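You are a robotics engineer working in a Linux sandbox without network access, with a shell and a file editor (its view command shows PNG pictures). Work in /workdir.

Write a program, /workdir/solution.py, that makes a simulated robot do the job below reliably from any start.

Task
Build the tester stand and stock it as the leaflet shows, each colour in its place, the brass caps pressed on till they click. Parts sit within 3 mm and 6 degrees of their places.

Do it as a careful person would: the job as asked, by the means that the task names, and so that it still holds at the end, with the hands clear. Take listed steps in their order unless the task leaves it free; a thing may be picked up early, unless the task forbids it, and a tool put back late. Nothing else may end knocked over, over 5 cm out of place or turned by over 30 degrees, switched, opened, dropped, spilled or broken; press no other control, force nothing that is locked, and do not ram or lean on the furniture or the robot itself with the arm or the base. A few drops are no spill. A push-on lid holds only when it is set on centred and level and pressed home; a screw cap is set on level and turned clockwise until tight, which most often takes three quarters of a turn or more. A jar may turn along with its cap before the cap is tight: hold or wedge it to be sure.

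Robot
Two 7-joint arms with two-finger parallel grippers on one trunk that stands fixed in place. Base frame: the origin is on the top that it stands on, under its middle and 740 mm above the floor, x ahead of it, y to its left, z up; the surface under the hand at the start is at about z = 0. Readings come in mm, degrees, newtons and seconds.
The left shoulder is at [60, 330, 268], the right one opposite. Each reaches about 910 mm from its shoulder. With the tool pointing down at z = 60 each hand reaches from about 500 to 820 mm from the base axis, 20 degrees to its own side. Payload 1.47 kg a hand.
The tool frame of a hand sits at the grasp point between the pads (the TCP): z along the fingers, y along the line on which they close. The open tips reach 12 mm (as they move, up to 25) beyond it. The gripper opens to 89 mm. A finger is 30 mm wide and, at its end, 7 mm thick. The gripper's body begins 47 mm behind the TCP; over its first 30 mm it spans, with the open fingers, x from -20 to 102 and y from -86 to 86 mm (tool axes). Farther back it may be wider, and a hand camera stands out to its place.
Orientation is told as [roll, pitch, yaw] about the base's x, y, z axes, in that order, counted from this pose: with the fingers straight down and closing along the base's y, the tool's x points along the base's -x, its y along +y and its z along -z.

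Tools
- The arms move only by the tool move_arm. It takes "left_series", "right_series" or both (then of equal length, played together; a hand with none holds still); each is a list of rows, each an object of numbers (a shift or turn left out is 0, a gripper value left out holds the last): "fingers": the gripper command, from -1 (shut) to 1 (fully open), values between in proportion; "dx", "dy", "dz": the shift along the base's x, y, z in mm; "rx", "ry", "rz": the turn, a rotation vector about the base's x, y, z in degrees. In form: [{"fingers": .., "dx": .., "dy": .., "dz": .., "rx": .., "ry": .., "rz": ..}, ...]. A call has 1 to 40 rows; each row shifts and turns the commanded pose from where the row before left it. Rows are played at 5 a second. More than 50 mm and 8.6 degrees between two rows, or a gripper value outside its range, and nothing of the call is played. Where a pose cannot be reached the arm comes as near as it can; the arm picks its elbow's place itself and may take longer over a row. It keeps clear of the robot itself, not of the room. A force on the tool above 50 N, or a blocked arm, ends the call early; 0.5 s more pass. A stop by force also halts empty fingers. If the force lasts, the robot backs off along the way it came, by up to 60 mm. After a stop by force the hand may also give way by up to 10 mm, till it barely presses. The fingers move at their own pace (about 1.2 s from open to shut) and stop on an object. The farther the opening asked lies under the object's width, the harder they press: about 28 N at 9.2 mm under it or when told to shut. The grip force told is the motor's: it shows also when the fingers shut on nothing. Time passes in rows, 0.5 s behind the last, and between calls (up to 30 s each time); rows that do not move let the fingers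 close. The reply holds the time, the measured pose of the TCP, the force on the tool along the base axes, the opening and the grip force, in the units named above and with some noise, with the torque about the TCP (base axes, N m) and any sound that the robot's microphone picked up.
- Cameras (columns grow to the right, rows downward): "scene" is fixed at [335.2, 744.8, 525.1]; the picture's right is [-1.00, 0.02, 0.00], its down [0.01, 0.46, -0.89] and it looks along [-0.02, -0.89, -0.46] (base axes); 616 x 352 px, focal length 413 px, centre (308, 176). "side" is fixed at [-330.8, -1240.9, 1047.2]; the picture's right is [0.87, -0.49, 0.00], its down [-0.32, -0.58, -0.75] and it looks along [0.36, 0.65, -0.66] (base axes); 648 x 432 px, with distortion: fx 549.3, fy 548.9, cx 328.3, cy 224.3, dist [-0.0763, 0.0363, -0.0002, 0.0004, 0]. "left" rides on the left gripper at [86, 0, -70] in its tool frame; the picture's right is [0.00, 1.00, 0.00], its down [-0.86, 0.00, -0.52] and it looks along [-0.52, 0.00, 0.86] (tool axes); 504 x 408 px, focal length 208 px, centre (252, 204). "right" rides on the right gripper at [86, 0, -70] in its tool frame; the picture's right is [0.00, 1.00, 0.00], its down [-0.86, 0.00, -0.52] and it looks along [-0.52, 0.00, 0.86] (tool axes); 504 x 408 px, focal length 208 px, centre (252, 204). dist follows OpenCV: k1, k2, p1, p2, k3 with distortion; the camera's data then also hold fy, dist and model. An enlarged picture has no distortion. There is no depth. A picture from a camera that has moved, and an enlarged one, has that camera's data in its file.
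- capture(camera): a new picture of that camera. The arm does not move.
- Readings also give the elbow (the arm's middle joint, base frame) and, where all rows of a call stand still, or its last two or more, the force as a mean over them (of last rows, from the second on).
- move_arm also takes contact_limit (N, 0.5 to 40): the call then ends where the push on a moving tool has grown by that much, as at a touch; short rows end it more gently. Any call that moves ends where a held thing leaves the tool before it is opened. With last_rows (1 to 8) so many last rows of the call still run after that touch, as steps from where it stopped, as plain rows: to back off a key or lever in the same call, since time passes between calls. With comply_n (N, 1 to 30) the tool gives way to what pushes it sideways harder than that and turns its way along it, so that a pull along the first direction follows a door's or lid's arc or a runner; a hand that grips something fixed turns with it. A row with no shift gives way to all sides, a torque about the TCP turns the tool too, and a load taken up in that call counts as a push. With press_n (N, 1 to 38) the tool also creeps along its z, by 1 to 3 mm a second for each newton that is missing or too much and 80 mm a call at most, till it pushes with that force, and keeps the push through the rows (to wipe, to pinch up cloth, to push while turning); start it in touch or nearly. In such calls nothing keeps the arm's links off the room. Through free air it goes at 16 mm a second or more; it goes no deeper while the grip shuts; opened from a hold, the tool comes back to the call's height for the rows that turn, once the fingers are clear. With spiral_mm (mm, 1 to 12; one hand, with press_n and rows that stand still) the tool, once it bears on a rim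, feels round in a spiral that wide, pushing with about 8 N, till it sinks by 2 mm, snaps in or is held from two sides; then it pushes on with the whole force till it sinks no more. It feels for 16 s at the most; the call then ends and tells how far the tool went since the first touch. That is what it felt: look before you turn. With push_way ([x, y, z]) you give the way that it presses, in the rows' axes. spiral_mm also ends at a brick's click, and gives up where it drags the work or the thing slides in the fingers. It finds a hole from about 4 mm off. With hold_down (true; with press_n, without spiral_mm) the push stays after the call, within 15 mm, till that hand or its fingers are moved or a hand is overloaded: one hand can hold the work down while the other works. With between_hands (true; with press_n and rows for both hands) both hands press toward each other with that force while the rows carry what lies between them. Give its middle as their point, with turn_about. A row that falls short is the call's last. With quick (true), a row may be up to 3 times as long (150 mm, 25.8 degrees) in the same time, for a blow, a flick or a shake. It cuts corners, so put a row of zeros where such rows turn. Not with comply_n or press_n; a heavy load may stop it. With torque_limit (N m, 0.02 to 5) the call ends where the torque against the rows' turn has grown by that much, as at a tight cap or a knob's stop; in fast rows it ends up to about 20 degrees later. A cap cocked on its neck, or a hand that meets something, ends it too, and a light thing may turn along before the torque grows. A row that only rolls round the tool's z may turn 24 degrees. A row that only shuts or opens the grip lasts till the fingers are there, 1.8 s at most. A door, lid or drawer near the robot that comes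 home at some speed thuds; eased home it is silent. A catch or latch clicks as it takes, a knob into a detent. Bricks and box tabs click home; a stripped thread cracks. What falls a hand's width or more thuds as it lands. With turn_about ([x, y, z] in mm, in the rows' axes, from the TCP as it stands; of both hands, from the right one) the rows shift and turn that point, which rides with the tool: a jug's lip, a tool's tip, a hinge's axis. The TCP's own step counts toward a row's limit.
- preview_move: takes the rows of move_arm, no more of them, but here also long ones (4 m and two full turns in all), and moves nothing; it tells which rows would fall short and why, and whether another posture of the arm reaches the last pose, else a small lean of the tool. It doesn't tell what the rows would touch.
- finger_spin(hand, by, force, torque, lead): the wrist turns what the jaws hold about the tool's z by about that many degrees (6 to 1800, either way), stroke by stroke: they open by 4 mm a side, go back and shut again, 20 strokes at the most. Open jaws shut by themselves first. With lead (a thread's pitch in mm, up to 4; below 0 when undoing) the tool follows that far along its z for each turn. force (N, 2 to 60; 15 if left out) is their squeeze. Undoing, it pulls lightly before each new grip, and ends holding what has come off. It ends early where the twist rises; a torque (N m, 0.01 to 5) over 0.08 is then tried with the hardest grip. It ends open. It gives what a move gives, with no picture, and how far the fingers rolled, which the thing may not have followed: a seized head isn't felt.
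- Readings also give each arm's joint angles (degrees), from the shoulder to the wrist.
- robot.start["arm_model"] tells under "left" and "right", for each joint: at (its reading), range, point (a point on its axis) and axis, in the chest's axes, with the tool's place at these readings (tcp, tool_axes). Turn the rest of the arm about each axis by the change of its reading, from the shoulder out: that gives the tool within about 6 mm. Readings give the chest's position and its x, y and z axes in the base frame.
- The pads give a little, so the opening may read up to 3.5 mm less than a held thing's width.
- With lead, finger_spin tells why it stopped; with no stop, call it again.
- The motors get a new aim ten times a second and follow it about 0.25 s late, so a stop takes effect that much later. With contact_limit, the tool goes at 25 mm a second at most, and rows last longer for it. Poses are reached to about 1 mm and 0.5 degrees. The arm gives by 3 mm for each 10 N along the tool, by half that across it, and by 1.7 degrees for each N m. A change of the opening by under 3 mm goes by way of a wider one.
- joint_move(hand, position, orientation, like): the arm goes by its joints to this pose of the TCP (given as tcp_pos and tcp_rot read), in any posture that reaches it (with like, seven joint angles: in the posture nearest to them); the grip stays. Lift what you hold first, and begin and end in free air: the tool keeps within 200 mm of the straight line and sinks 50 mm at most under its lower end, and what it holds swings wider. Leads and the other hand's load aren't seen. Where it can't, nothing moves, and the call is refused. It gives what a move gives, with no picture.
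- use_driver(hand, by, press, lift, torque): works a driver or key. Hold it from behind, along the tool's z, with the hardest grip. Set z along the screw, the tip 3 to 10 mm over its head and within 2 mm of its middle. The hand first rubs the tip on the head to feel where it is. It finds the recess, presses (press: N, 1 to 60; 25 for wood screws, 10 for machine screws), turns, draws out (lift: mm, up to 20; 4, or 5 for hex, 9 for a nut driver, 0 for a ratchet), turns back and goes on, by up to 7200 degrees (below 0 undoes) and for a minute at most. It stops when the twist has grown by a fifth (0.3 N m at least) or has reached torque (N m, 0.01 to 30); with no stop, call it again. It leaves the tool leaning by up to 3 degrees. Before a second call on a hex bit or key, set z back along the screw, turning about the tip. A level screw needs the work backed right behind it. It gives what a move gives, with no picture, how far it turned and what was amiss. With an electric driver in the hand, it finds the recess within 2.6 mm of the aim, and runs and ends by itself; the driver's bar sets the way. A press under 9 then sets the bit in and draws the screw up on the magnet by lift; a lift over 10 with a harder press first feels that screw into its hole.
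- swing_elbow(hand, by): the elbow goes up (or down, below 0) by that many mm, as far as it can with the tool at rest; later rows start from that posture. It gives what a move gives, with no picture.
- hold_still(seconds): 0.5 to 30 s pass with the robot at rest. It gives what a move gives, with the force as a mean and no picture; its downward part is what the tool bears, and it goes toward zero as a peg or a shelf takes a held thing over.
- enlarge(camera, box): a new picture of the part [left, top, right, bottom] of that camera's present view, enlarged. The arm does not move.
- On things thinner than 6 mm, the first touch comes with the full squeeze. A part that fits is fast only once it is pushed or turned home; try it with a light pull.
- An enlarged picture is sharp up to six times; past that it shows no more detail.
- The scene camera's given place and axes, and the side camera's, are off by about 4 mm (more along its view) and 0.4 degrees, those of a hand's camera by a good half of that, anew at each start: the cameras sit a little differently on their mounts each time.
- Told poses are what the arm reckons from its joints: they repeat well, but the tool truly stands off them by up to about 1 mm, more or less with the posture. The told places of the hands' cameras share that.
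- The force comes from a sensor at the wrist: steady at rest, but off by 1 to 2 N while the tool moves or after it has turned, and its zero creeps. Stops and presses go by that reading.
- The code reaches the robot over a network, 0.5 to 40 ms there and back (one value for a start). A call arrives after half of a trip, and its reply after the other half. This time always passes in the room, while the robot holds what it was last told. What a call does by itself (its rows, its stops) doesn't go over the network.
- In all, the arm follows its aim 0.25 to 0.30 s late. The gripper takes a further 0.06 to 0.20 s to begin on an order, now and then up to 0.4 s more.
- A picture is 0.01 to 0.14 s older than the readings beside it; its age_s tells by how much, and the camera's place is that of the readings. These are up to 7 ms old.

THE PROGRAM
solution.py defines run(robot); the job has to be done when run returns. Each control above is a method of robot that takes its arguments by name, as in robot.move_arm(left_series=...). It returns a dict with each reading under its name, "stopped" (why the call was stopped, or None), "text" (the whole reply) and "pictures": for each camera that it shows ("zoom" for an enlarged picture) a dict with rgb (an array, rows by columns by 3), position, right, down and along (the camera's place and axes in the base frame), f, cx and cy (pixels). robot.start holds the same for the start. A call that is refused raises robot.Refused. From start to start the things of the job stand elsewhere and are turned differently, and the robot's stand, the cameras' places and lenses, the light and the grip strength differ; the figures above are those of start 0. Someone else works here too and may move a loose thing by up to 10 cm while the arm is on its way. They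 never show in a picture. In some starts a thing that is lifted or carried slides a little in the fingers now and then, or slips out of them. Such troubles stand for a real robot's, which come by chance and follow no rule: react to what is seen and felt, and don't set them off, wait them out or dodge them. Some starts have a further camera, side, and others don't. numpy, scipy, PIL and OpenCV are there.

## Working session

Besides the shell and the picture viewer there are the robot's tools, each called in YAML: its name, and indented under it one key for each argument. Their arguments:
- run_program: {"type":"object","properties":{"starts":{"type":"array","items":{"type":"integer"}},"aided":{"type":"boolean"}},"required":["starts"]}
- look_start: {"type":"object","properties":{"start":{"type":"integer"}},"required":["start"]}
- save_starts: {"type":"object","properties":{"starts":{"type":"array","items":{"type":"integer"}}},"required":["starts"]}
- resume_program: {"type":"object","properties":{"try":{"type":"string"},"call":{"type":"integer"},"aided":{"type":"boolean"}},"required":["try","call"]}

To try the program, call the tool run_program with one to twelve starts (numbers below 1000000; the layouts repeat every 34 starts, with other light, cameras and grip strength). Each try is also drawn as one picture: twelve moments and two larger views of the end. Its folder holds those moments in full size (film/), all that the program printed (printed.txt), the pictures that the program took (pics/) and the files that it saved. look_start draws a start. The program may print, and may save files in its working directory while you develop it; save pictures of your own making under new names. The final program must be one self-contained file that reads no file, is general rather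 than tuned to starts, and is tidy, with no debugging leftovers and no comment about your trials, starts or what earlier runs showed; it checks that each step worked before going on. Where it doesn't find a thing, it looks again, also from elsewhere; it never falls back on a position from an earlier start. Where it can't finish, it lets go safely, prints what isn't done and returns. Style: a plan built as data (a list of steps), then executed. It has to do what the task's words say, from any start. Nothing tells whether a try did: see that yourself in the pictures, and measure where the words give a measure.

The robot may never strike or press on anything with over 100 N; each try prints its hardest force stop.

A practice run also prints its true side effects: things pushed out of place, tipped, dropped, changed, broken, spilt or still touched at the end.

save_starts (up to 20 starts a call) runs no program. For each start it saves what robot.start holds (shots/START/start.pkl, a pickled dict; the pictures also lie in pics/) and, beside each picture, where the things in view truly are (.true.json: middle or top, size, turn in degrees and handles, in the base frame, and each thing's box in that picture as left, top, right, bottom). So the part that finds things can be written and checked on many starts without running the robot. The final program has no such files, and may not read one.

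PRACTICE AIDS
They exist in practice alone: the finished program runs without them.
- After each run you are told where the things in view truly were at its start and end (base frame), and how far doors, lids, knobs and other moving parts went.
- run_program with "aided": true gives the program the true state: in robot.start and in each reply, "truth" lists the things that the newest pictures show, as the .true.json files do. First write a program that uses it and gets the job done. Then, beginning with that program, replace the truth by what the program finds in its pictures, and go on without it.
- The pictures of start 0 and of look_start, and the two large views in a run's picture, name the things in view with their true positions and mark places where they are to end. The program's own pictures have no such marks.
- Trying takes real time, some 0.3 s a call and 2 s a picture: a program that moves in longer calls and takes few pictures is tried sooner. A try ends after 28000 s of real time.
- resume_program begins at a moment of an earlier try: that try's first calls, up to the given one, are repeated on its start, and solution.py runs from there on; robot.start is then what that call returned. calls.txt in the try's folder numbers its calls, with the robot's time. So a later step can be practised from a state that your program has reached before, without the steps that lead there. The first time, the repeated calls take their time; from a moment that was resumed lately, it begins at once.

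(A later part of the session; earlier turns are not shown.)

```bash
cd /workdir && cat src/e_motion.py src/g_grasping.py src/z_main.py; cat dev/dbg.py
```

```text
# ---------------------------------------------------------------- moving

CRUISE = 120.0
UNSEEN_TOP = 245.0
UNSEEN = block((500, 1800, UNSEEN_TOP), (550, 0, UNSEEN_TOP / 2))

# Each search for a way tries so many more stopovers, which have a load so much above its ends.
ROUTE_SEARCHES = ((0, 0, 0), (40, -100, 60), (200, -100, 110), (60, 110, 170), (150, 110, 500), (400, -500, 500))


def fences(right, left):
    """Solids that keep the elbows out of the room beside the table's ends, which is not seen."""
    return [block((600, 600, 2000), (-130, y, 0)) for y in (min(right, -520) - 300, max(left, 520) + 300)]


class Setback(Exception):
    """A step did not work out and has to be planned afresh."""


class Arm:
    """One arm: its readings, its commanded pose, its camera's error and what it holds."""

    def __init__(self, hand):
        self.hand = hand
        self.mount, self.cast = np.eye(4), np.ones(3)
        self.aim = self.wide = self.load = self.hold = self.gripped = None

    def read(self, reply):
        def value(name):
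            return np.array(reply[f"{self.hand}_{name}"], float)

        attitude = Rotation.from_euler("xyz", value("tcp_rot"), degrees=True).as_matrix()
        self.tool = pose(value("tcp_pos"), attitude) @ DOWN
        self.joints, self.force = value("joint angles"), value("force")
        self.width, self.squeeze = float(value("width")), float(value("grasp_force"))
        if self.aim is None or max(gap(self.aim, self.tool)) > 2.5:
            self.aim = self.tool
        if self.load:
            self.load.pose = self.tool @ self.hold

    def check_load(self):
        """The jaws shut further when their load slips out."""
        if self.load and self.width < self.gripped - 2.5:
            thing, self.load = self.load, None
            thing.lose()
            raise Setback(f"the {thing} slipped out of the fingers")

    def body(self):
        """Balls that fill the hand and its load, in the tool frame."""
        balls = hand_balls(self.width)
        return np.vstack([balls, carried(self.hold, self.load.kind.balls)]) if self.load else balls

    def limbs(self):
        return np.vstack(link_balls(self.hand, link_poses(self.hand, self.joints)))

    def balls(self):
        return np.vstack([self.limbs(), carried(self.tool, self.body())])


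class Mover:
    """Moves the two arms among the things that are known to stand on the table."""

    def __init__(self, robot):
        self.robot = robot
        self.arms = {hand: Arm(hand) for hand in HANDS}
        self.things, self.keep_out, self.clicked = [], [], False
        self.random = np.random.default_rng(0)
        self.read(robot.start)

    def read(self, reply):
        self.clicked |= bool(re.search(r"heard:.*(click|snap)", reply.get("text", "")))
        for arm in self.arms.values():
            arm.read(reply)
        for arm in self.arms.values():
            arm.check_load()
        return reply

    def other(self, arm):
        return self.arms[HANDS[arm.hand == HANDS[0]]]

    def resting(self, *but):
        """The things with a known place on the table."""
        held = [arm.load for arm in self.arms.values()]
        return [thing for thing in self.things if thing.pose is not None and thing not in (*but, *held)]

    def solids(self, *but):
        return [solid for thing in self.resting(*but) for solid in thing.solids()]

    def arm_room(self, arm, joints, body, solids, others=None):
        """Room that the links have to spare in each posture: to things, mast, arm and other arm."""
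        links = link_poses(arm.hand, joints)
        limbs, tool = link_balls(arm.hand, links), carried(links[-1], body)
        moving = np.concatenate(limbs[1:], -2)
        far_end = np.concatenate([moving, tool], -2)
        others = self.other(arm).balls() if others is None else others
        return np.stack([room(moving, solids + self.keep_out + [TABLE, WALL]) - 20, room(moving, MAST) - 15,
                         self_room(limbs, tool) - 22, ball_room(far_end, others) - 35], -1)

    def leeway(self, arm, joints, floor):
        """Each kind of room that an arm on its way has to spare, for each posture."""
        body, solids = arm.body(), self.solids()
        tool = carried(link_poses(arm.hand, joints)[-1], body)
        return np.c_[self.arm_room(arm, joints, body, solids),
                     room(tool, solids + self.keep_out + MAST + [WALL]) - 30,
                     (tool[..., 2] - tool[..., 3]).min(-1) - floor]

    def open_way(self, arm, a, b, spare, floor):
        """Whether the joints can go straight from a to b; `spare` is the leeway at both ends."""
        count = int(np.clip(np.abs((b - a) * [1, 1, 1, 0.8, 0.5, 0.5, 0.3]).sum() / 3, 3, 60))
        joints = np.linspace(a, b, count + 1)
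        path = link_poses(arm.hand, joints)[-1][:, :3, 3]
        bulge = np.linalg.norm(path - np.linspace(path[0], path[-1], count + 1), axis=1).max()
        if bulge > 150 or path[:, 2].min() < min(path[0, 2], path[-1, 2]) - 35:
            return False
        from_ends = np.abs(joints[:, None] - [a, b]).max(-1)
        needed = np.minimum(np.min(spare + from_ends[..., None] / 4, 1), 0) - 2
        return all((self.leeway(arm, joints[part], floor) >= needed[part]).all()
                   for part in (slice(2, None, 4), np.arange(count + 1) % 4 != 2))

    def nearest_posture(self, arm, tool, like):
        joints = postures(arm.hand, tool, 2.0)
        return joints[np.argmin(((joints - like) ** 2).sum(1))] if len(joints) else None

    def stopovers(self, arm, goal, count):
        """Postures that a way round things may lead through."""
        out, line = [PARKED], np.linspace(arm.joints, goal, 5)
        tools = link_poses(arm.hand, line)[-1]
        tools[:, :3, 3] = np.linspace(tools[0, :3, 3], tools[-1, :3, 3], 5)
        for tool, like in zip(tools, line):
            out += [self.nearest_posture(arm, shift(z=lift) @ tool, like) for lift in (20, 50, 85, 130, 170, 260)]
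        out = [joints for joints in out if joints is not None]
        pairs = np.array(out + [arm.joints, goal])[self.random.integers(len(out) + 2, size=(2, count))]
        share = self.random.random((count, 1))
        scatter = self.random.normal(size=(count, 7)) * self.random.uniform(0, 40, (count, 1))
        mixed = pairs[0] * share + pairs[1] * (1 - share) + scatter
        return np.vstack([out, mixed[joint_slack(mixed) > 4]])

    def route(self, arm, goal, floor):
        """The postures along a short free way to the goal; a load is carried as low as may be."""
        nodes = np.array([arm.joints, goal])
        spare = self.leeway(arm, nodes, floor)
        tested = {}
        for count, least, most in ROUTE_SEARCHES:
            if count:
                extra = self.stopovers(arm, goal, count)
                leeway = self.leeway(arm, extra, floor)
                clear = leeway.min(1) > 0
                nodes, spare = np.vstack([nodes, extra[clear]]), np.vstack([spare, leeway[clear]])
            change = np.abs(nodes[:, None] - nodes)
            height = spare[:, -1] - spare[:2, -1].max()
            barred = ((height < least) | (height > most)) & (np.arange(len(nodes)) > 1) & bool(arm.load)
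            cost = 45 + change.max(-1) + change[..., :6].sum(-1) / 2 + np.maximum(height, 0) * bool(arm.load)
            cost[(change[..., :6].max(-1) > 110) | barred] = np.inf
            for _ in range(count + 2):
                for pair, free in tested.items():
                    if not free:
                        cost[pair] = cost[pair[::-1]] = np.inf
                before = dijkstra(cost, indices=0, return_predecessors=True)[1]
                if before[1] < 0:
                    break
                chain = [1]
                while chain[0]:
                    chain.insert(0, before[chain[0]])
                for a, b in zip(chain, chain[1:]):
                    if (a, b) not in tested:
                        tested[a, b] = self.open_way(arm, nodes[a], nodes[b], spare[[a, b]], floor)
                    if not tested[a, b]:
                        break
                else:
                    return nodes[chain[1:]]
        raise Setback(f"no free way for the {arm.hand} arm")

    def joint_move(self, arm, tool, like):
        """Moves by the joints; tells whether the robot took the order."""
        attitude = Rotation.from_matrix((tool @ DOWN)[:3, :3]).as_euler("xyz", degrees=True)
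        try:
            reply = self.robot.joint_move(hand=arm.hand, position=tool[:3, 3].tolist(),
                                          orientation=attitude.tolist(), like=like.tolist())
        except self.robot.Refused:
            return False
        arm.aim = tool
        if self.read(reply)["stopped"]:
            raise Setback(f"the {arm.hand} arm was stopped on its way")
        return True

    def swing(self, arm, joints, splits=2):
        """Goes to a posture. A move that the robot refuses is split up, and at last made in rows."""
        tool = link_poses(arm.hand, joints)[-1]
        if self.joint_move(arm, tool, joints):
            return
        if splits:
            self.swing(arm, (arm.joints + joints) / 2, splits - 1)
            self.swing(arm, joints, splits - 1)
        elif not self.glide(arm, tool, contact_limit=10) or max(gap(arm.tool, tool)) > 8:
            raise Setback(f"the {arm.hand} arm does not get through")

    def travel(self, arm, goal, floor=CRUISE):
        """Takes the arm to a posture, with hand and load above the loose things."""
        for _ in range(3 if np.abs(arm.joints - goal).max() > 1 else 0):
            for joints in self.route(arm, goal, floor):
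                self.swing(arm, joints)
                if np.abs(arm.joints - joints).max() > 25:
                    break
            else:
                return
        if max(gap(arm.tool, link_poses(arm.hand, goal)[-1])) > 8:
            raise Setback(f"the {arm.hand} arm does not get through")

    def park(self, arm, floor=CRUISE):
        if np.abs(arm.joints - PARKED).max() > 12:
            self.travel(arm, PARKED, floor)

    def play(self, arm, steps, width=None, **options):
        """Plays steps (shift, rotation vector); the jaws set out for `width` with the first."""
        rows = [dict(zip(("dx", "dy", "dz", "rx", "ry", "rz"), map(float, step))) for step in steps]
        if width is not None:
            rows[0]["fingers"] = float(np.clip(2 * width / OPEN - 1, -1, 1))
        for step in steps:
            arm.aim = pose(arm.aim[:3, 3] + step[:3], (turn(*step[3:]) @ arm.aim)[:3, :3])
        reply = self.read(self.robot.move_arm(**{f"{arm.hand}_series": rows}, **options))
        if reply["stopped"] or "press_n" in options:
            arm.aim = arm.tool
        return reply

    def glide(self, arm, tool, stride=30.0, **options):
        """Takes the tool straight to a pose; tells whether it got there without a stop."""
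        change = np.r_[tool[:3, 3] - arm.aim[:3, 3], rotvec(tool @ inverse(arm.aim))]
        count = max(np.linalg.norm(change[:3]) / stride, np.linalg.norm(change[3:]) / 6, 1)
        count = min(int(np.ceil(count)), 40)
        return not self.play(arm, [change / count] * count, **options)["stopped"]

    def climb(self, arm, strides, **options):
        """Moves the tool up, or down, by each of the strides."""
        return self.play(arm, np.outer(strides, [0, 0, 1, 0, 0, 0]), **options)

    def push(self, arm, force, rows):
        """Presses straight down and gives way to the sides."""
        return self.play(arm, np.zeros((rows, 6)), press_n=force, comply_n=2, push_way=[0, 0, -1])

    def wiggle(self, arm, radius):
        """Goes once round a small circle while pressing lightly down."""
        circle = radius * spokes(8)
        shifts = np.diff(np.vstack([0 * UP, circle, circle[0], 0 * UP]), axis=0)
        self.play(arm, np.c_[shifts, 0 * shifts], press_n=3, push_way=[0, 0, -1])

    def ease(self, arm):
        """Ends a push, which has left the commanded pose below the true one."""
        if not self.joint_move(arm, arm.tool, arm.joints):
            self.climb(arm, [0.8 * max(arm.force[2], 0)])
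        arm.aim = arm.tool

    def jaws(self, arm, width):
        self.play(arm, np.zeros((1, 6)), width)

    def hover_height(self, arm, tool):
        """How far above this pose the hand and its load are clear of everything."""
        lifts = np.arange(0, 300, 10.0)
        balls = carried(np.array([shift(z=lift) @ tool for lift in lifts]), arm.body())
        clear = (room(balls, self.solids()) > 33) & ((balls[..., 2] - balls[..., 3]).min(1) > CRUISE + 3)
        return lifts[np.argmax(clear) if clear.any() else -1]

    def hover(self, arm, tool, like):
        """Takes the arm to a place above a pose of the tool, in a posture near `like`."""
        joints = self.nearest_posture(arm, shift(z=self.hover_height(arm, tool)) @ tool, like)
        if joints is None:
            raise Setback(f"out of the {arm.hand} arm's reach")
        self.travel(arm, joints)

    def rise(self, arm):
        """Lifts the hand straight up till it is free to travel, gently at first."""
        height = self.hover_height(arm, arm.tool)
        if height:
            strides = np.diff(np.minimum(np.cumsum([0, 4, 8, 12, 16] + [25] * 12), height))
            self.climb(arm, strides[strides > 0])


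# ---------------------------------------------------------------- choosing a grasp

TILTS = [side * tilt for tilt in (8, 15, 22, 30, 37, 45, 52, 60, 75, 90) for side in (1, -1)] + [0]
PAD = 15.5
RELEASE_GAP = 7.0
WORST_COST = 16.0

# The jaws come with `opening` and shut to `width`. `hold` is the part's pose in the tool frame,
# `part` its pose on the table.
Grasp = namedtuple("Grasp", "cost width opening hold")
Reach = namedtuple("Reach", "cost part joints")
Choice = namedtuple("Choice", "cost thing arm grasp pick place")


def grasps(grips, frame=np.eye(4), spare=16.0):
    """The ways to take each grip, given in `frame`; the hand may lean about its closing line."""
    out = []
    for grip, tilt in itertools.product(grips, TILTS):
        sine, cosine = np.sin(np.radians(tilt)), np.cos(np.radians(tilt))
        ahead = (grip.reach - PAD * cosine) * np.clip(tilt / 45, -1, 1)
        tool = (frame @ turn(z=grip.across) @ shift(grip.x - ahead, 0, grip.tip + PAD * abs(sine))
                @ turn(y=tilt) @ DOWN @ shift(z=-tip_reach(grip.width)))
        out.append(Grasp(grip.cost + (tilt / 40) ** 2 + abs(tilt) / 100, grip.width,
                         min(grip.width + spare, OPEN), inverse(tool)))
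    return out


def alike(kind, T):
    """All poses in which the part looks as it does at T."""
    if kind.round and abs(T[2, 2]) < 0.999:
        level = unit(np.cross(UP, T[:3, 2]))
        T = pose(T[:3, 3], np.c_[np.cross(level, T[:3, 2]), level, T[:3, 2]])
    return [T @ turn(z=twist) for twist in kind.turns]


def laid(kind, rest):
    """The pose in which the part lies as `rest` says, with its middle over the origin."""
    return pose([*-apply(rest, kind.middle)[:2], -lowest(kind, rest)]) @ rest


def rest_of(kind, T):
    """The nearest attitude in which the part lies on one of its six sides."""
    sides = [turn(*way) for way in ((0, 0, 0), (180, 0, 0), (90, 0, 0), (-90, 0, 0), (0, 90, 0), (0, -90, 0))]
    return max(sides, key=lambda rest: rest[2, :3] @ alike(kind, T)[0][2, :3])


def handholds(thing):
    """Grasps across the middle of a part as it lies; they serve to put it elsewhere."""
    lying = laid(thing.kind, rest_of(thing.kind, thing.pose))
    size = np.ptp(apply(lying, thing.kind.corners), axis=0)
    grips = [Grip(across, size[1 - k], 0, max(size[2] / 2 - 12, 1.5), min(size[k] / 2 - 1.5, 14), 1 + size[1 - k] / 80)
             for k, across in ((0, 0), (1, 90), (0, 180), (1, 270)) if size[1 - k] < OPEN - 8]
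    return grasps(grips, inverse(lying), 10.0)


class Planner(Finder):
    """Finds a hand, a grasp and postures that take a thing from where it is to a goal."""

    # The more whim, the less likely it is that a choice that has failed is made again.
    whim = 0.0

    def approaches(self, thing, grasp, poses, opening):
        """Those poses of the thing at which the open hand can come straight down on it."""
        poses = np.array(poses).reshape(-1, 4, 4)
        poses = poses[(poses @ inverse(grasp.hold))[:, 2, 2] < -0.2]
        if not len(poses):
            return []
        tools = np.array([shift(z=lift) @ poses @ inverse(grasp.hold) for lift in (0, 8, 25, 50, 80, 120)])
        balls, solids = hand_balls(opening), self.solids(thing) + MAST + FEET
        clear = room(carried(tools, balls), solids + [TABLE], 15.0)
        shut = room(carried(tools[0], finger_balls(grasp.width)), solids + [TABLE], 5.0)
        own = room(carried(np.linalg.inv(poses) @ tools, balls), thing.kind.solids, 5.0)
        free = np.vstack([clear, shut + 1, own]).min(0) > 1.2
        cost = (1.5 * ramp(clear[1:].min(0), 8, 1) + ramp(tools[0, :, 2, 2], -0.75, -0.25)
                + self.whim * self.random.random(len(poses)))
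        return sorted(zip(cost[free], poses[free]), key=lambda option: option[0])

    def reach(self, arm, thing, grasp, approaches, bound):
        """The approach that suits the arm best, if it costs less than the bound."""
        body = np.vstack([hand_balls(grasp.opening), carried(grasp.hold, thing.kind.balls)])
        parked = link_poses(self.other(arm).hand, PARKED)
        others = np.vstack([*link_balls(self.other(arm).hand, parked), carried(parked[-1], hand_balls(OPEN))])
        solids, best = self.solids(thing), None
        options = []
        for cost, part in approaches:
            joints = postures(arm.hand, part @ inverse(grasp.hold), 5.0)
            if len(joints):
                costs = cost + strain(arm.hand, joints)
                order = np.argsort(costs)[:24]
                options.append((costs[order], part, joints[order]))
        for costs, part, joints in sorted(options, key=lambda option: option[0][0]):
            if costs[0] > bound:
                break
            spare = self.arm_room(arm, joints, body, solids, others).min(1)
            costs = np.where(spare > 0, costs + ramp(spare, 30, 0), np.inf)
            cost, low = costs.min(), joints[np.argmin(costs)]
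            if cost < bound:
                high = self.nearest_posture(arm, shift(z=110) @ part @ inverse(grasp.hold), low)
                if (high is not None and np.abs(high - low).max() < 45
                        and self.arm_room(arm, high, body, solids, others).min() > 0):
                    best, bound = Reach(cost, part, low), cost
        return best

    def choose(self, thing, starts, goals, options, bound=WORST_COST):
        """The best of the optional grasps to take the thing from a start to a goal, or None."""
        best = None
        starts, goals = ([T for given in poses for T in alike(thing.kind, given)] for poses in (starts, goals))
        for grasp in sorted(options, key=lambda grasp: grasp.cost):
            if grasp.cost + 1.2 > bound:
                break
            picks = self.approaches(thing, grasp, starts, grasp.opening)
            places = picks and self.approaches(thing, grasp, goals, grasp.width + RELEASE_GAP)
            for arm in self.arms.values() if places else ():
                cost = grasp.cost + 0.4 * (np.abs(self.other(arm).joints - PARKED).max() > 12)
                pick = self.reach(arm, thing, grasp, picks, bound - cost - 0.3)
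                place = pick and self.reach(arm, thing, grasp, places, bound - cost - pick.cost)
                if place:
                    bound = cost + pick.cost + place.cost
                    best = Choice(bound, thing, arm, grasp, pick, place)
        return best

    def usable(self, thing):
        """The grasps of any sort with which some arm can take the thing from where it is."""
        starts = alike(thing.kind, thing.pose)
        return [grasp for grasp in grasps(thing.kind.grips) + handholds(thing)
                for picks in [self.approaches(thing, grasp, starts, grasp.opening)]
                if any(self.reach(arm, thing, grasp, picks, WORST_COST - grasp.cost) for arm in self.arms.values())]

    def clear_spots(self, thing, count=6):
        """Clear places on the table or on a board, amid the other things; the handiest come first."""
        others = self.resting(thing)
        sides = [other.middle()[1] for other in others]
        points = lattice(np.arange(160, 580, 20), np.arange(min(sides), max(sides), 20), [0])
        probes = np.c_[points, np.zeros(len(points))]
        low = room(probes[:, None], self.solids(thing) + MAST + FEET, 100.0)
        for board in (other for other in others if other.kind is BOARD):
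            inside = (BOARD.corners.max(0) - np.abs(apply(inverse(board.pose), points)))[:, :2].min(1)
            beside = room(probes[:, None] + [0, 0, 9, 0], self.solids(thing, board), 100.0)
            low, points[inside > 0, 2] = np.where(inside > 0, np.minimum(inside, beside), low), 9
        high = room(probes[:, None] + [0, 0, 110, 0], self.solids(thing) + MAST + FEET, 130.0)
        stretch = np.min([np.abs(np.linalg.norm((points - at)[:, :2], axis=1) - 400) for at in SHOULDER.values()], 0)
        cost = (3 * ramp(low, 80, 20) + 2 * ramp(high, 130, 60) + stretch / 100
                + np.linalg.norm(points - thing.middle(), axis=1) / 400)
        spots = []
        for k in np.argsort(cost):
            if low[k] > 25 and len(spots) < count and all(np.linalg.norm(points[k] - spot) > 110 for spot in spots):
                spots.append(points[k])
        return spots

    def poses_at(self, thing, spot, rest):
        """The poses in which the thing lies at a spot as `rest` says, clear of all else."""
        kind = thing.kind
        yaws = [0] if kind.round and abs(rest[2, 2]) > 0.5 else range(0, 360, 45)
        poses = np.array([pose(spot) @ turn(z=yaw) @ laid(kind, rest) for yaw in yaws])
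        floor = [other for other in self.resting() if other.kind is BOARD and spot[2] > 0]
        return list(poses[room(carried(poses, kind.balls), self.solids(thing, *floor) + MAST + FEET) > 12])

    def detour(self, thing, seat):
        """A move to a clear spot, from where the thing gets to its seat in one or two more."""
        options = self.choose(thing, [seat], [seat], grasps(thing.kind.grips)) and self.usable(thing)
        for spot in self.clear_spots(thing) if options else ():
            goals = [seat]
            for rest in thing.kind.rests:
                onward = self.choose(thing, self.poses_at(thing, spot, rest), goals, grasps(thing.kind.grips), 10)
                if onward:
                    goals.append(onward.pick.part)
                    choice = self.choose(thing, [thing.pose], goals[-1:], options)
                    if choice:
                        return choice
        for spot in self.clear_spots(thing) if options else ():
            if np.linalg.norm(spot - thing.middle()) > 80:
                rest = rest_of(thing.kind, thing.pose)
                choice = self.choose(thing, [thing.pose], self.poses_at(thing, spot, rest), options)
                if choice:
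                    return choice
        return None

    def clearing(self, thing, seat, movable):
        """A move that takes another part out of the way of the thing, or off its seat."""
        balls = carried(np.array([thing.pose, seat]), thing.kind.balls)
        near = {other: room(balls, other.solids(), 100.0).min() for other in movable if other is not thing}
        for other in sorted((other for other in near if near[other] < 100), key=near.get)[:4]:
            known, other.pose = other.pose, None
            helps = self.usable(thing) and self.choose(thing, [seat], [seat], grasps(thing.kind.grips))
            other.pose = known
            options = helps and self.usable(other)
            for spot in self.clear_spots(other) if options else ():
                if room(balls, [block((1, 1, 1), spot)], 200.0).min() > 140:
                    goals = [T for rest in (np.eye(4), rest_of(other.kind, known)) for T in self.poses_at(other, spot, rest)]
                    choice = self.choose(other, [known], goals, options)
                    if choice:
                        return choice
        return None


def run(robot):
    builder = Builder(robot)
    try:
        steps = builder.survey()
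    except Setback as trouble:
        builder.withdraw()
        print("Nothing is done:", trouble)
        return
    builder.build(steps)
    builder.withdraw()
    undone = builder.undone(steps)
    print("Not done: " + "; ".join(map(str, undone)) if undone else "The stand is built and stocked.")

# ---- development logging
import pickle as _pickle, time as _time, traceback as _tb, builtins as _b
np.set_printoptions(suppress=True, precision=1, linewidth=200)
class _D: log=None; t=0; looks=[]; calls=0; cap=850; hook=None; b=None; truth=None
class _Cap(Exception): pass
def _log(*a):
    if _D.log is None: _D.log=open('log.txt','w')
    _b.print('%4d %4.0f'%(_D.calls,_D.t),*a,file=_D.log,flush=True)
def print(*a):
    _log('##',*a); _b.print(_D.calls,*a)
def _wrap(cls,name,after=None,before=None):
    old=getattr(cls,name)
    def new(self,*a,**k):
        c=before(self,*a,**k) if before else None
        r=old(self,*a,**k)
        if after: after(self,r,c,*a,**k)
        return r
    setattr(cls,name,new)
class _Robot:
    def __init__(s,r): s.r=r; s.start=r.start; s.Refused=r.Refused
    def __getattr__(s,n):
        f=getattr(s.r,n)
        def g(**k):
            _D.calls+=1
            if _D.calls>_D.cap or _time.process_time()>1500: raise _Cap()
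            try: r=f(**k)
            except s.Refused as e: _log('REFUSED',n,str(e)[:200]); raise
            _D.t=r.get('t',_D.t); _D.truth=r.get('truth')
            tx=r.get('text','')
            for l in tx.split('\n'):
                if any(w in l for w in('sound','heard','click','thud','went since')): _log('   TEXT',l[:200])
            return r
        return g
def _state(m): return [(t.kind.name,t.colour,t.pose,m.sockets.index(t.socket) if t.socket else None) for t in m.things]
def _look(m,v,c,arm,*a,**k):
    v.n=_D.calls; _D.b=m
    _D.looks.append(dict(n=_D.calls,truth=_D.truth,hand=arm.hand,tool=arm.tool,mount=arm.mount,cast=arm.cast,f=v.f,centre=v.centre,width=arm.width,joints={h:x.joints for h,x in m.arms.items()},other=m.other(arm).balls(),load=m.things.index(arm.load) if arm.load else None,things=_state(m)))
_wrap(Finder,'look',_look)
_names={id(v):k for k,v in dict(FLAT=FLAT,LOOSE=LOOSE,STANDING=STANDING,STILL=STILL,PROUD=PROUD,GRIPPED=GRIPPED,SLID=SLID,SLIPPED=SLIPPED).items()}
def _fit(m,f,c,thing,sights,expected,sigma,frame=None):
    fr=central(thing.kind,expected[None])[0] if frame is None else frame
    if len(sights)<5: _log('  fit',thing,[s.view.n for s in sights],'%d/%d n%d'%(100*f.edges,100*f.paint,f.count),_names.get(id(sigma),''),twist_between(fr,expected,f.pose),'' if plausible(f) else 'BAD')
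_wrap(Finder,'fit',_fit)
_wrap(Finder,"search",lambda m,f,c,thing,views,*a,**k:_log('  search',thing,f and ('%d/%d n%d'%(100*f.edges,100*f.paint,f.count),apply(f.pose,thing.kind.middle).round().tolist(),round(angle(f.pose[:3,2],UP))),'' if convincing(f) else 'BAD'))
_wrap(Finder,'calibrate',lambda m,r,c,th,views:_log('  mounts',len(views),*[twist_between(np.eye(4),np.eye(4),a.mount).round(2).tolist() for a in m.arms.values()]))
def _play(m,r,c,arm,steps,width=None,**o):
    _log('  play',arm.hand[0],len(steps),np.sum(steps,0),'w%.1f'%arm.width,'F',arm.force,'err',np.r_[arm.tool[:3,3]-arm.aim[:3,3],rotvec(arm.tool@inverse(arm.aim))],'moved',arm.tool[:3,3]-c[:3,3],r['stopped'] or '')
_wrap(Mover,'play',_play,lambda m,arm,*a,**k:arm.tool)
_wrap(Mover,'swing',lambda m,r,c,arm,j,*a:_log('  swing',arm.hand[0],arm.joints.round().astype(int).tolist(),arm.tool[:3,3].round(),'dq %.0f'%np.abs(arm.joints-j).max()))
def _pick(m,ch,*a,**k):
    th=ch.thing
    _log('PICK',th,th.middle().round(),'tilt %d'%angle(th.pose[:3,2],UP),ch.arm.hand,'%.1f'%ch.cost,'w%g'%ch.grasp.width,'lean %d'%round(np.degrees(np.arctan2(ch.grasp.hold[0,2],-ch.grasp.hold[2,2]))),'to',apply(ch.place.part,th.kind.middle).round(),'tilt %d'%angle(ch.place.part[:3,2],UP))
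_wrap(Builder,'pick',None,_pick)
_wrap(Builder,'sink',lambda m,r,c,arm,step:_log('SINK',step,r,'proud %.1f'%(arm.load.pose[2,3]-m.seat(step)[2,3]),'calls',_D.calls-c,'at',twist_between(step.socket.pose(),matched(step.kind,step.socket.pose(),arm.load.pose),arm.load.pose)),lambda *a:_D.calls)
_wrap(Builder,'examine',lambda m,r,c,th:_log('EXAMINED',th,th.pose is not None and (th.middle().round().tolist(),round(angle(th.pose[:3,2],UP)))))
_wrap(Builder,'survey',lambda m,r,c:_log('SURVEYED',[str(t) for t in m.missing()],'pinned',sum(bool(t.socket) for t in m.parts),'base',m.base.middle(),'%.1f'%heading(m.base.pose[:3,0])))
_run=run
def run(robot):
    t=_time.time()
    try: _run(_Robot(robot))
    except _Cap: print('CAPPED')
    except Exception: _log(_tb.format_exc()); _b.print(_tb.format_exc()[-300:])
    _log('END real %.0f cpu %.0f'%(_time.time()-t,_time.process_time()))
    _pickle.dump(_D.looks,open('looks.pkl','wb'))
```

```bash
cd /workdir && for s in 2 13 14 15; do echo "== $s"; grep -E "PICK brass|SINK brass|##|heard" runs/022_start$s/log.txt | awk '$1>480' | cut -c1-170; done
```

```text
== 2
 499  782 PICK brass cap [330. 382.   7.] tilt 0 right 1.2 w23.2 lean 22 to [ 524. -255.  229.] tilt 0
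 516  812    TEXT heard: snap
 518  814 SINK brass cap at -110 mm True proud 0.1 calls 3 at [-1.  -0.6  0.1  0.1  0.5  0.6]
 522  817 PICK brass cap [289. 309.  13.] tilt 27 left 0.9 w23.2 lean 8 to [ 304. -251.  229.] tilt 0
 545  856 SINK brass cap at +110 mm False proud 7.7 calls 6 at [ 1.2 -0.3  7.8 -0.   0.4 -0.2]
 560  874 SINK brass cap at +110 mm False proud 7.6 calls 6 at [ 2.  -0.2  7.7 -0.1  0.1 -0.9]
 577  894 SINK brass cap at +110 mm False proud 7.9 calls 6 at [ 1.  -0.7  7.9  0.   0.1 -0.3]
 592  913 SINK brass cap at +110 mm False proud 7.5 calls 6 at [ 0.8 -0.7  7.5  0.   0.  -0.7]
 595  914 ## brass cap at +110 mm: the brass cap does not go in
 607  931 PICK brass cap [200. -24.   6.] tilt 0 right 0.8 w23.2 lean 0 to [ 304. -251.  229.] tilt 0
 624  959    TEXT heard: snap
 626  961 SINK brass cap at +110 mm True proud -0.6 calls 3 at [-0.8  0.7 -0.5 -0.  -0.   0. ]
 639  980 ## The stand is built and stocked.
== 13
 504  826 PICK brass cap [378. 206.  16.] tilt 0 right 0.4 w23.2 lean 0 to [351. -10. 229.] tilt 0
 525  863 SINK brass cap at -110 mm False proud 9.5 calls 6 at [ 1.4  0.3  9.7 -0.1 -0.1 -0.5]
 542  882 SINK brass cap at -110 mm False proud 9.4 calls 6 at [ 0.4  0.5  9.4 -0.1 -0.  -0.6]
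 556  900 SINK brass cap at -110 mm False proud 9.3 calls 6 at [ 0.8  0.4  9.3 -0.1  0.  -0.6]
 573  920 SINK brass cap at -110 mm False proud 9.3 calls 6 at [ 0.8  0.3  9.3  0.4  0.  -1. ]
 576  922 ## brass cap at -110 mm: the brass cap does not go in
 588  938 PICK brass cap [286. 220.  16.] tilt 0 right 0.5 w23.2 lean 0 to [351. -10. 229.] tilt 0
 602  959    TEXT heard: snap
 604  961 SINK brass cap at -110 mm True proud -0.0 calls 3 at [ 0.2  0.9 -0.  -0.   0.1 -0. ]
 608  964 PICK brass cap [ 481. -166.    6.] tilt 0 right 0.9 w23.2 lean 0 to [ 351. -229.  228.] tilt 0
 633 1000 SINK brass cap at +110 mm False proud 9.6 calls 6 at [-0.2  0.2  9.8  0.1  0.2  2.6]
 647 1018 SINK brass cap at +110 mm False proud 9.0 calls 6 at [-1.4  0.1  9.1  0.3  0.   0.2]
 661 1036 SINK brass cap at +110 mm False proud 8.5 calls 6 at [-1.5 -0.3  8.8  0.3 -0.   0.1]
 675 1054 SINK brass cap at +110 mm False proud 8.5 calls 6 at [-1.3  0.1  8.5  0.3 -0.1  0.1]
 678 1055 ## brass cap at +110 mm: the brass cap does not go in
 690 1075 PICK brass cap [ 480. -164.    7.] tilt 0 right 0.9 w23.2 lean 0 to [ 351. -230.  229.] tilt 0
 710 1108 SINK brass cap at +110 mm False proud 9.9 calls 6 at [-1.3 -0.3 10.2  0.  -0.1  0.1]
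 720 1118    TEXT heard: snap
 721 1118 SINK brass cap at +110 mm True proud -0.3 calls 3 at [-1.6  0.7 -0.1  0.  -0.2  0.3]
 734 1138 ## The stand is built and stocked.
== 14
 496  805 ## yellow name plate at +93 mm: the yellow name plate does not go in
 620 1002 PICK brass cap [413. -65.   7.] tilt 0 left 5.2 w23.2 lean 0 to [ 460. -165.    6.] tilt 0
 624 1014 ## brass cap at -110 mm: the brass cap is not where it was
 647 1043 ## header sign at +0 mm: there is no way to take the part
 706 1146 ## brass cap at -110 mm: there is no way to take the part
 727 1187 ## brass cap at -110 mm: there is no way to take the part
 768 1265 ## brass cap at +110 mm: there is no way to take the part
 790 1306 ## brass cap at +110 mm: there is no way to take the part
 812 1347 ## brass cap at +110 mm: there is no way to take the part
 851 1419 ## CAPPED
== 15
 500  770 SINK brass cap at -110 mm False proud 7.8 calls 6 at [-0.7  0.7  7.7  0.   0.1 -0.1]
 514  788 SINK brass cap at -110 mm False proud 8.3 calls 6 at [-0.7  0.9  8.2 -0.   0.2 -0. ]
 528  806 SINK brass cap at -110 mm False proud 7.9 calls 6 at [-0.8  1.8  7.9  0.   0.1  0.1]
 542  823 SINK brass cap at -110 mm False proud 7.8 calls 6 at [-1.   0.8  7.8  0.   0.1  0.1]
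 545  825 ## brass cap at -110 mm: the brass cap does not go in
 556  845 PICK brass cap [ 500. -124.    7.] tilt 0 left 0.3 w23.2 lean 0 to [350.  90. 229.] tilt 0
 564  866    TEXT heard: thud
 564  866 ## brass cap at -110 mm: the brass cap slipped out of the fingers
 593  924 PICK brass cap [473.  38.   7.] tilt 0 left 0.7 w23.2 lean 8 to [350.  90. 229.] tilt 0
 613  964 SINK brass cap at -110 mm False proud 8.0 calls 6 at [-0.7  0.6  8.  -0.  -0.3 -0.9]
 627  982 SINK brass cap at -110 mm False proud 7.9 calls 6 at [-1.1  0.2  7.9 -0.1 -0.2 -0.5]
 641  999 SINK brass cap at -110 mm False proud 8.1 calls 6 at [-0.9  0.1  8.1 -0.  -0.2 -0. ]
 656 1017 SINK brass cap at -110 mm False proud 8.1 calls 6 at [-0.9  0.9  8.2  0.1  0.1 -0.5]
 659 1019 ## brass cap at -110 mm: the brass cap does not go in
 689 1070 PICK brass cap [479. -84.   7.] tilt 0 left 0.8 w23.2 lean 0 to [ 350. -130.  229.] tilt 0
 715 1116 SINK brass cap at +110 mm False proud 9.6 calls 6 at [ 0.4 -0.4  9.6  0.1 -0.  -0.3]
 723 1120 ## brass cap at +110 mm: the base is not where it was
 736 1139 PICK brass cap [ 499. -125.    7.] tilt 0 left 0.4 w23.2 lean 0 to [ 351. -129.  228.] tilt 0
 756 1173 SINK brass cap at +110 mm False proud 9.3 calls 6 at [ 0.9  0.4  9.4 -0.1  0.  -0.5]
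 770 1190 SINK brass cap at +110 mm False proud 8.5 calls 6 at [ 1.3  0.4  8.6 -0.   0.1 -0.1]
 784 1208 SINK brass cap at +110 mm False proud 8.8 calls 6 at [ 0.8  0.4  8.7 -0.1  0.1 -0. ]
 801 1227 SINK brass cap at +110 mm False proud 8.6 calls 6 at [ 0.9  1.5  8.7 -0.1  0.1  0.9]
 804 1228 ## brass cap at +110 mm: the brass cap does not go in
 816 1245 PICK brass cap [ 501. -124.    6.] tilt 0 left 0.7 w23.2 lean 0 to [ 351. -130.  229.] tilt 0
 835 1270    TEXT heard: snap
 837 1272 SINK brass cap at +110 mm True proud -0.2 calls 5 at [ 0.9  1.6 -0.1 -0.2 -0.2  0.8]
 841 1275 PICK brass cap [102. 160.   7.] tilt 0 left 2.3 w23.2 lean -22 to [350.  91. 229.] tilt 0
 851 1293 ## CAPPED
```

```bash
cd /workdir && awk '$1>=499 && $1<=546' runs/022_start2/log.txt | grep -v swing | cut -c1-190; echo; awk '$1>=512 && $1<=527' runs/022_start13/log.txt | grep -v swing | cut -c1-190;  awk '$1>=596 && $1<=604' runs/022_start13/log.txt | grep -v swing | cut -c1-190
```

```text
 499  782   fit brass cap [493, 495, 497, 499] 48/84 n334 STILL [ 0.4  0.   0.5 -0.  -0.   0.9] 
 499  782   fit brass cap [493, 495, 497, 499] 61/85 n329 LOOSE [ 0.8 -0.4  0.8 -7.5 -4.8  2.3] 
 499  782   fit brass cap [493, 495, 497, 499] 0/0 n0  [0. 0. 0. 0. 0. 0.] BAD
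 499  782   fit brass cap [493, 495, 497, 499] 0/0 n0  [ 0. -0.  0.  0.  0.  0.] BAD
 499  782   search brass cap ('62/86 n327', [289.0, 309.0, 13.0], 27) 
 499  782   fit brass cap [493, 495, 497, 499] 58/62 n220  [-0.1 -0.7 -1.1  1.7 -1.3  0.6] 
 499  782   fit base [493, 495, 497, 499] 0/0 n0 STILL [ 0. -0. -0.  0.  0.  0.] BAD
 499  782   fit leaflet [493, 495, 497, 499] 76/2 n20 STILL [ 0.  -0.1  0.   0.   0.  -0. ] 
 499  782   fit rack [493, 495, 497, 499] 0/0 n0 STILL [ 0. -0.  0.  0.  0.  0.] BAD
 499  782   fit board [493, 495, 497, 499] 77/97 n281 STILL [ 0.1 -0.2 -0.2  0.2 -0.   0. ] 
 499  782   fit purple name plate [493, 495, 497, 499] 0/0 n0 STILL [ 0.  0. -0.  0.  0.  0.] BAD
 499  782   fit pink name plate [493, 495, 497, 499] 0/0 n0 STILL [0. 0. 0. 0. 0. 0.] BAD
 499  782   fit green name plate [493, 495, 497, 499] 0/0 n0 STILL [ 0.  0. -0.  0.  0.  0.] BAD
 499  782   fit yellow name plate [493, 495, 497, 499] 0/0 n0 STILL [0. 0. 0. 0. 0. 0.] BAD
 499  782   fit header sign [493, 495, 497, 499] 0/0 n0 STILL [0. 0. 0. 0. 0. 0.] BAD
 499  782   fit purple serum bottle [493, 495, 497, 499] 0/0 n0 STILL [-0. -0.  0.  0.  0.  0.] BAD
 499  782   fit pink serum bottle [493, 495, 497, 499] 0/0 n0 STILL [0. 0. 0. 0. 0. 0.] BAD
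 499  782   fit green serum bottle [493, 495, 497, 499] 0/0 n0 STILL [-0.  0.  0.  0.  0.  0.] BAD
 499  782   fit yellow serum bottle [493, 495, 497, 499] 0/0 n0 STILL [ 0.  0. -0.  0.  0.  0.] BAD
 499  782   fit purple cream jar [493, 495, 497, 499] 0/0 n0 STILL [-0. -0.  0.  0.  0.  0.] BAD
 499  782   fit pink cream jar [493, 495, 497, 499] 0/0 n0 STILL [ 0.  0. -0.  0.  0.  0.] BAD
 499  782   fit green cream jar [493, 495, 497, 499] 0/0 n0 STILL [-0. -0.  0.  0.  0.  0.] BAD
 499  782   fit yellow cream jar [493, 495, 497, 499] 0/0 n0 STILL [ 0. -0.  0.  0.  0.  0.] BAD
 499  782   fit brass cap [493, 495, 497, 499] 62/95 n343 STILL [ 0.1 -0.1  0.2 -0.   0.   0.2] 
 499  782   fit brass cap [493, 495, 497, 499] 61/86 n311 STILL [ 0.   0.  -0.  -0.   0.  -0.1] 
 499  782 EXAMINED brass cap ([289.0, 309.0, 13.0], 27)
 499  782 PICK brass cap [330. 382.   7.] tilt 0 right 1.2 w23.2 lean 22 to [ 524. -255.  229.] tilt 0
 503  792   fit board [503] 74/51 n30 STILL [-0.2 -0.2  0.   0.   0.   0.2] 
 503  792   fit brass cap [503] 75/49 n22 STILL [-0.6  0.2  0.   0.  -0.   0.3] 
 504  792   fit brass cap [504] 75/89 n80 STILL [ 0.  -0.1  0.1 -0.   0.  -0.2] 
 504  792   fit brass cap [504] 80/90 n80 LOOSE [ 0.  -0.9 -0.6 -7.9 -0.3 -0.6] 
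 504  792   fit brass cap [504] 75/89 n80 STANDING [-0.   0.7  0.1 -0.   0.   0.3] 
 505  798   play r 4 [ -0.   -0.2 -98.4  -0.   -0.   -0.2] w38.7 F [-0.1  0.1  0.4] err [-0.3 -0.4  0.9 -0.1 -0.  -0.1] moved [ -0.8  -1.8 -96.5] 
 506  798   fit brass cap [506] 75/88 n81 STILL [-0.6 -0.2 -0.1 -0.  -0.   0.3] 
 506  798   fit brass cap [506] 75/88 n80 LOOSE [-0.7 -0.4 -0.9 -1.3  0.1  0.4] 
 506  798   fit brass cap [506] 75/88 n81 STANDING [ 0.   0.2 -0.1 -0.  -0.   0. ] 
 506  798   fit brass cap [504, 506] 73/93 n161 STILL [ 0.4  0.1 -0.  -0.   0.  -0.1] 
 506  798   fit brass cap [504, 506] 76/94 n143 LOOSE [ 0.4 -0.4 -1.2 -5.4 -0.2 -0.4] 
 506  798   fit brass cap [504, 506] 74/93 n161 STANDING [-0.   0.6 -0.1 -0.   0.   0.2] 
 507  800   play r 8 [ -0.2  -0.1 -22.1  -0.    0.    0.3] w38.7 F [ 0.  -0.3 -0.1] err [ 0.2  0.3  0.4 -0.1 -0.   0.1] moved [  0.3   0.6 -22.6] 
 508  802   play r 1 [0. 0. 0. 0. 0. 0.] w23.1 F [-0.1 -0.3 -0.1] err [ 0.2  0.2 -0.  -0.1 -0.   0.1] moved [ 0.  -0.1 -0.4] 
 509  804   play r 8 [  0.   0. 130.   0.   0.   0.] w23.1 F [-0.1 -0.1 -0.3] err [ 0.5 -0.6  0.6 -0.1 -0.   0.1] moved [  0.3  -0.8 130.6] 
 512  806   fit brass cap [511, 512] 67/91 n78 GRIPPED [ 0.   0.   0.3  0.  -0.1 -0. ] 
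 512  806   fit brass cap [511, 512] 70/91 n77 SLID [-0.7  0.   1.4  0.  -0.6 -0. ] 
 512  806   fit brass cap [511, 512] 67/94 n79 SLIPPED [  0.4   0.    2.9   0.1 -12.6  -0.3] 
 512  806   fit base [511, 512] 76/77 n177 FLAT [ 0.2  0.2  0.3  0.  -0.  -0. ] 
 512  806   fit forked post [511, 512] 67/2 n61 STILL [ 0.1 -0.  -0.1 -0.   0.   0.8] BAD
 513  808   play r 2 [  0.1  -0.1 -34.6  -0.   -0.1   0.7] w22.8 F [-0.4 -0.1  0. ] err [-0.2  0.4 -0.5 -0.2  0.2 -0.2] moved [ -0.1   0.7 -35.4] 
 515  808   fit base [514, 515] 74/70 n162 FLAT [-0.2 -0.2  0.2  0.   0.   0. ] 
 515  808   fit forked post [514, 515] 62/2 n31 STILL [-0.2  0.2 -0.  -0.  -0.   0.1] BAD
 516  812    TEXT heard: snap
 516  812   play r 16 [  0.    0.  -15.5   0.    0.    0. ] w22.8 F [ 0.4 -0.2  1.6] err [ 0.7  0.6  0.8 -0.1 -0.1 -0.2] moved [  0.9   0.2 -14.2] 
 517  814   play r 4 [0. 0. 0. 0. 0. 0.] w22.8 F [0.3 0.  6.8] err [0. 0. 0. 0. 0. 0.] moved [ 0.2 -0.2 -0.4] 
 518  814 SINK brass cap at -110 mm True proud 0.1 calls 3 at [-1.  -0.6  0.1  0.1  0.5  0.6]
 519  816   play r 1 [0. 0. 0. 0. 0. 0.] w30.4 F [ 0.1 -0.1 -0.2] err [ 0.   0.  -0.1  0.   0.   0. ] moved [ 0.   0.  -0.1] 
 520  817   play r 5 [ 0.  0. 50.  0.  0.  0.] w30.4 F [ 0.2 -0.1 -0.1] err [ 0.  -0.3  0.6  0.   0.   0. ] moved [ 0.  -0.3 50.7] 
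 522  817   fit base [521, 522] 74/80 n193 FLAT [-0.2 -0.1  0.3  0.   0.   0. ] 
 522  817 PICK brass cap [289. 309.  13.] tilt 27 left 0.9 w23.2 lean 8 to [ 304. -251.  229.] tilt 0
 525  824   fit board [525] 78/94 n105 STILL [ 0.  -0.1 -0.4  0.1  0.  -0. ] 
 526  824   fit brass cap [526] 70/86 n91 STILL [ 0.1  0.5 -0.3  0.  -0.  -0.6] 
 526  824   fit brass cap [526] 78/89 n72 LOOSE [ 2.3 -0.9 -5.6  4.5 -3.3  1.3] 
 527  829   play l 4 [   0.9   -2.5 -112.8    4.5   -3.3    1.3] w39.3 F [ 0.  -0.3  0.3] err [ 0.5 -0.1  0.1  0.1 -0.2 -0.1] moved [   1.5   -2.4 -112.8] 
 528  829   fit brass cap [528] 60/88 n79 STILL [ 0.7 -0.9  1.3  0.   0.  -0.3] 
 528  829   fit brass cap [528] 71/88 n79 LOOSE [-1.3  0.7  4.3  0.4  1.7 -0.9] 
 528  829   fit brass cap [526, 528] 71/92 n170 STILL [-0.4  0.5  0.4  0.   0.1 -0. ] 
 528  829   fit brass cap [526, 528] 72/92 n170 LOOSE [-0.8  0.8  1.1 -0.3  0.8 -0.2] 
 529  831   play l 6 [ -1.    1.  -17.4   0.4   1.8  -0.9] w39.3 F [-0.1  0.  -0.3] err [-0.2  0.6  0.5 -0.1  0.2 -0.2] moved [ -1.7   1.7 -17. ] 
 530  832   play l 1 [0. 0. 0. 0. 0. 0.] w22.8 F [-0.3  0.1  0. ] err [-0.2  0.6  0.6 -0.1  0.2 -0.2] moved [0.  0.  0.1] 
 531  834   play l 8 [  0.   0. 130.   0.   0.   0.] w22.8 F [-0.1 -0.2 -0.5] err [-0.5  0.5 -0.1 -0.1  0.  -0.1] moved [ -0.3  -0.1 129.3] 
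 535  839   fit brass cap [534, 535] 47/92 n76 GRIPPED [-0.4  0.   0.   0.   0.  -0. ] 
 535  839   fit brass cap [534, 535] 51/93 n76 SLID [-1.8 -0.   1.6  0.   0.3 -0. ] 
 535  839   fit brass cap [534, 535] 65/93 n62 SLIPPED [-1.8  0.   1.4  0.1  1.9 -0.2] 
 535  839   fit base [534, 535] 65/90 n155 FLAT [ 0.6 -0.2  0.4  0.   0.1 -0. ] 
 535  839   fit forked post [534, 535] 68/60 n109 STILL [-0.7  0.5 -0.  -0.1 -0.2 -0.1] 
 536  842   play l 2 [ -0.5  -1.6 -33.3   1.8  -0.2  -0.4] w22.8 F [-0.1 -0.1 -0.2] err [ 0.2  0.6  0.4  0.1  0.1 -0.2] moved [  0.1  -0.5 -33.3] 
 538  842   fit base [537, 538] 63/87 n124 FLAT [ 0.  -0.3  0.3  0.   0.  -0. ] 
 538  842   fit forked post [537, 538] 58/66 n60 STILL [-0.6  0.7  0.1 -0.1 -0.2 -0.5] 
 539  842   play l 1 [-0.2 -0.6 -1.4 -0.1 -0.2 -0.2] w22.8 F [ 0.1  0.  -0.1] err [ 0.1  0.2  0.1  0.  -0.2  0.1] moved [-0.3 -1.  -1.6] 
 540  845   play l 15 [  0.    0.  -14.8   0.    0.    0. ] w22.8 F [0.2 0.2 0.8] err [0. 0. 0. 0. 0. 0.] moved [ 0.3 -0.6 -5.8] stopped in row 10 (left hand): the force on the tool changed 
 541  848   play l 10 [0. 0. 0. 0. 0. 0.] w22.8 F [0.  0.1 2.2] err [0. 0. 0. 0. 0. 0.] moved [-0.1  0.1 -0.2] 
 542  850   play l 10 [0. 0. 0. 0. 0. 0.] w22.8 F [0.  0.  2.6] err [0. 0. 0. 0. 0. 0.] moved [0.  0.5 0.1] 
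 543  853   play l 10 [0. 0. 0. 0. 0. 0.] w22.8 F [0.  0.1 2.3] err [0. 0. 0. 0. 0. 0.] moved [ 0.  -0.5 -0.2] 
 544  855   play l 10 [0. 0. 0. 0. 0. 0.] w22.8 F [-0.2  0.   2.5] err [0. 0. 0. 0. 0. 0.] moved [-0.1  0.2  0. ] 
 545  856 SINK brass cap at +110 mm False proud 7.7 calls 6 at [ 1.2 -0.3  7.8 -0.   0.4 -0.2]

 512  840   play r 1 [0. 0. 0. 0. 0. 0.] w22.8 F [0.4 0.1 0. ] err [-0.   0.   0.3 -0.1  0.2  0.1] moved [ 0.  -0.1 -0.2] 
 513  842   play r 8 [  0.   0. 120.   0.   0.   0.] w22.8 F [-0.1 -0.1 -0.4] err [ 0.2 -0.2  1.2 -0.1  0.2  0.1] moved [  0.2  -0.2 120.9] 
 516  847   fit brass cap [515, 516] 68/94 n59 GRIPPED [-0.4  0.   0.1  0.   0.  -0. ] 
 516  847   fit brass cap [515, 516] 72/94 n62 SLID [-1.9  0.   1.7 -0.  -0.   0. ] 
 516  847   fit brass cap [515, 516] 74/94 n60 SLIPPED [-2.  -0.   1.9 -0.  -0.6  0. ] 
 516  847   fit base [515, 516] 72/83 n227 FLAT [-0.5 -0.2  0.2  0.1  0.   0. ] 
 516  847   fit forked post [515, 516] 62/44 n178 STILL [ 0.2 -0.4 -0.1  0.  -0.  -0.5] 
 517  849   play r 2 [ -0.4  -0.2 -35.3   0.   -0.   -0.5] w22.8 F [-0.1 -0.3 -0.1] err [ 0.1 -0.3  0.1 -0.2  0.1  0.1] moved [ -0.1  -0.7 -35.4] 
 519  849   fit base [518, 519] 60/75 n197 FLAT [0.6 0.  0.4 0.1 0.  0.1] 
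 519  849   fit forked post [518, 519] 67/62 n115 STILL [ 0.  -0.9  0.2  0.1 -0.1  0.1] 
 520  852   play r 16 [  0.    0.  -15.8   0.    0.    0. ] w22.8 F [-0.1  0.2  0.5] err [0. 0. 0. 0. 0. 0.] moved [ 0.6  0.6 -5.3] stopped in row 9 (right hand): the force on the tool chang
 521  854   play r 10 [0. 0. 0. 0. 0. 0.] w22.8 F [0.1 0.2 2.4] err [0. 0. 0. 0. 0. 0.] moved [-0.4 -0.5  0. ] 
 522  857   play r 10 [0. 0. 0. 0. 0. 0.] w22.8 F [-0.1  0.   2.8] err [0. 0. 0. 0. 0. 0.] moved [0.5 0.2 0. ] 
 523  860   play r 10 [0. 0. 0. 0. 0. 0.] w22.8 F [-0.2  0.   2.8] err [0. 0. 0. 0. 0. 0.] moved [-0.2 -0.1  0. ] 
 524  862   play r 10 [0. 0. 0. 0. 0. 0.] w22.8 F [0.2 0.1 2.5] err [0. 0. 0. 0. 0. 0.] moved [ 0.2 -0.3  0. ] 
 525  863 SINK brass cap at -110 mm False proud 9.5 calls 6 at [ 1.4  0.3  9.7 -0.1 -0.1 -0.5]
 527  863   fit brass cap [526, 527] 73/93 n62 GRIPPED [-0.2 -0.   0.1 -0.   0.   0.1] 
 527  863   fit brass cap [526, 527] 75/94 n61 SLID [-1.   0.   1.1 -0.   0.1  0. ] 
 527  863   fit brass cap [526, 527] 75/93 n60 SLIPPED [-0.9  0.   0.9 -0.   0.3  0.1] 
 598  953   fit brass cap [597, 598] 74/95 n61 GRIPPED [-0.4 -0.   0.1 -0.   0.1  0. ] 
 598  953   fit brass cap [597, 598] 79/95 n60 SLID [-1.8  0.   1.7 -0.   0.1  0. ] 
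 598  953   fit brass cap [597, 598] 79/95 n60 SLIPPED [-1.8  0.   1.6 -0.   0.3  0.1] 
 598  953   fit base [597, 598] 68/91 n237 FLAT [-0.2  0.2 -0.   0.2 -0.  -0. ] 
 598  953   fit forked post [597, 598] 62/43 n167 STILL [ 0.2 -0.2 -0.1  0.   0.1  0.1] 
 599  955   play r 2 [  0.1   0.6 -35.   -0.    0.1   0.7] w22.8 F [ 0.   0.3 -0.3] err [-0.1  0.2 -0.3  0.2 -0.2 -0.1] moved [ -0.4   0.8 -35.7] 
 601  955   fit base [600, 601] 70/86 n189 FLAT [ 0.2  0.   0.2  0.  -0.   0. ] 
 601  955   fit forked post [600, 601] 62/62 n102 STILL [ 0.  -0.3  0.   0.  -0.  -0.5] 
 602  959    TEXT heard: snap
 602  959   play r 16 [  0.    0.  -15.6   0.    0.    0. ] w22.8 F [ 0.  -0.3  2.1] err [ 0.  -0.2  0.7  0.1 -0.1 -0.1] moved [  0.1  -0.4 -14.6] 
 603  961   play r 4 [0. 0. 0. 0. 0. 0.] w22.8 F [-0.6 -0.6  7.4] err [0. 0. 0. 0. 0. 0.] moved [0.8 0.8 0. ] 
 604  961 SINK brass cap at -110 mm True proud -0.0 calls 3 at [ 0.2  0.9 -0.  -0.   0.1 -0. ]
```

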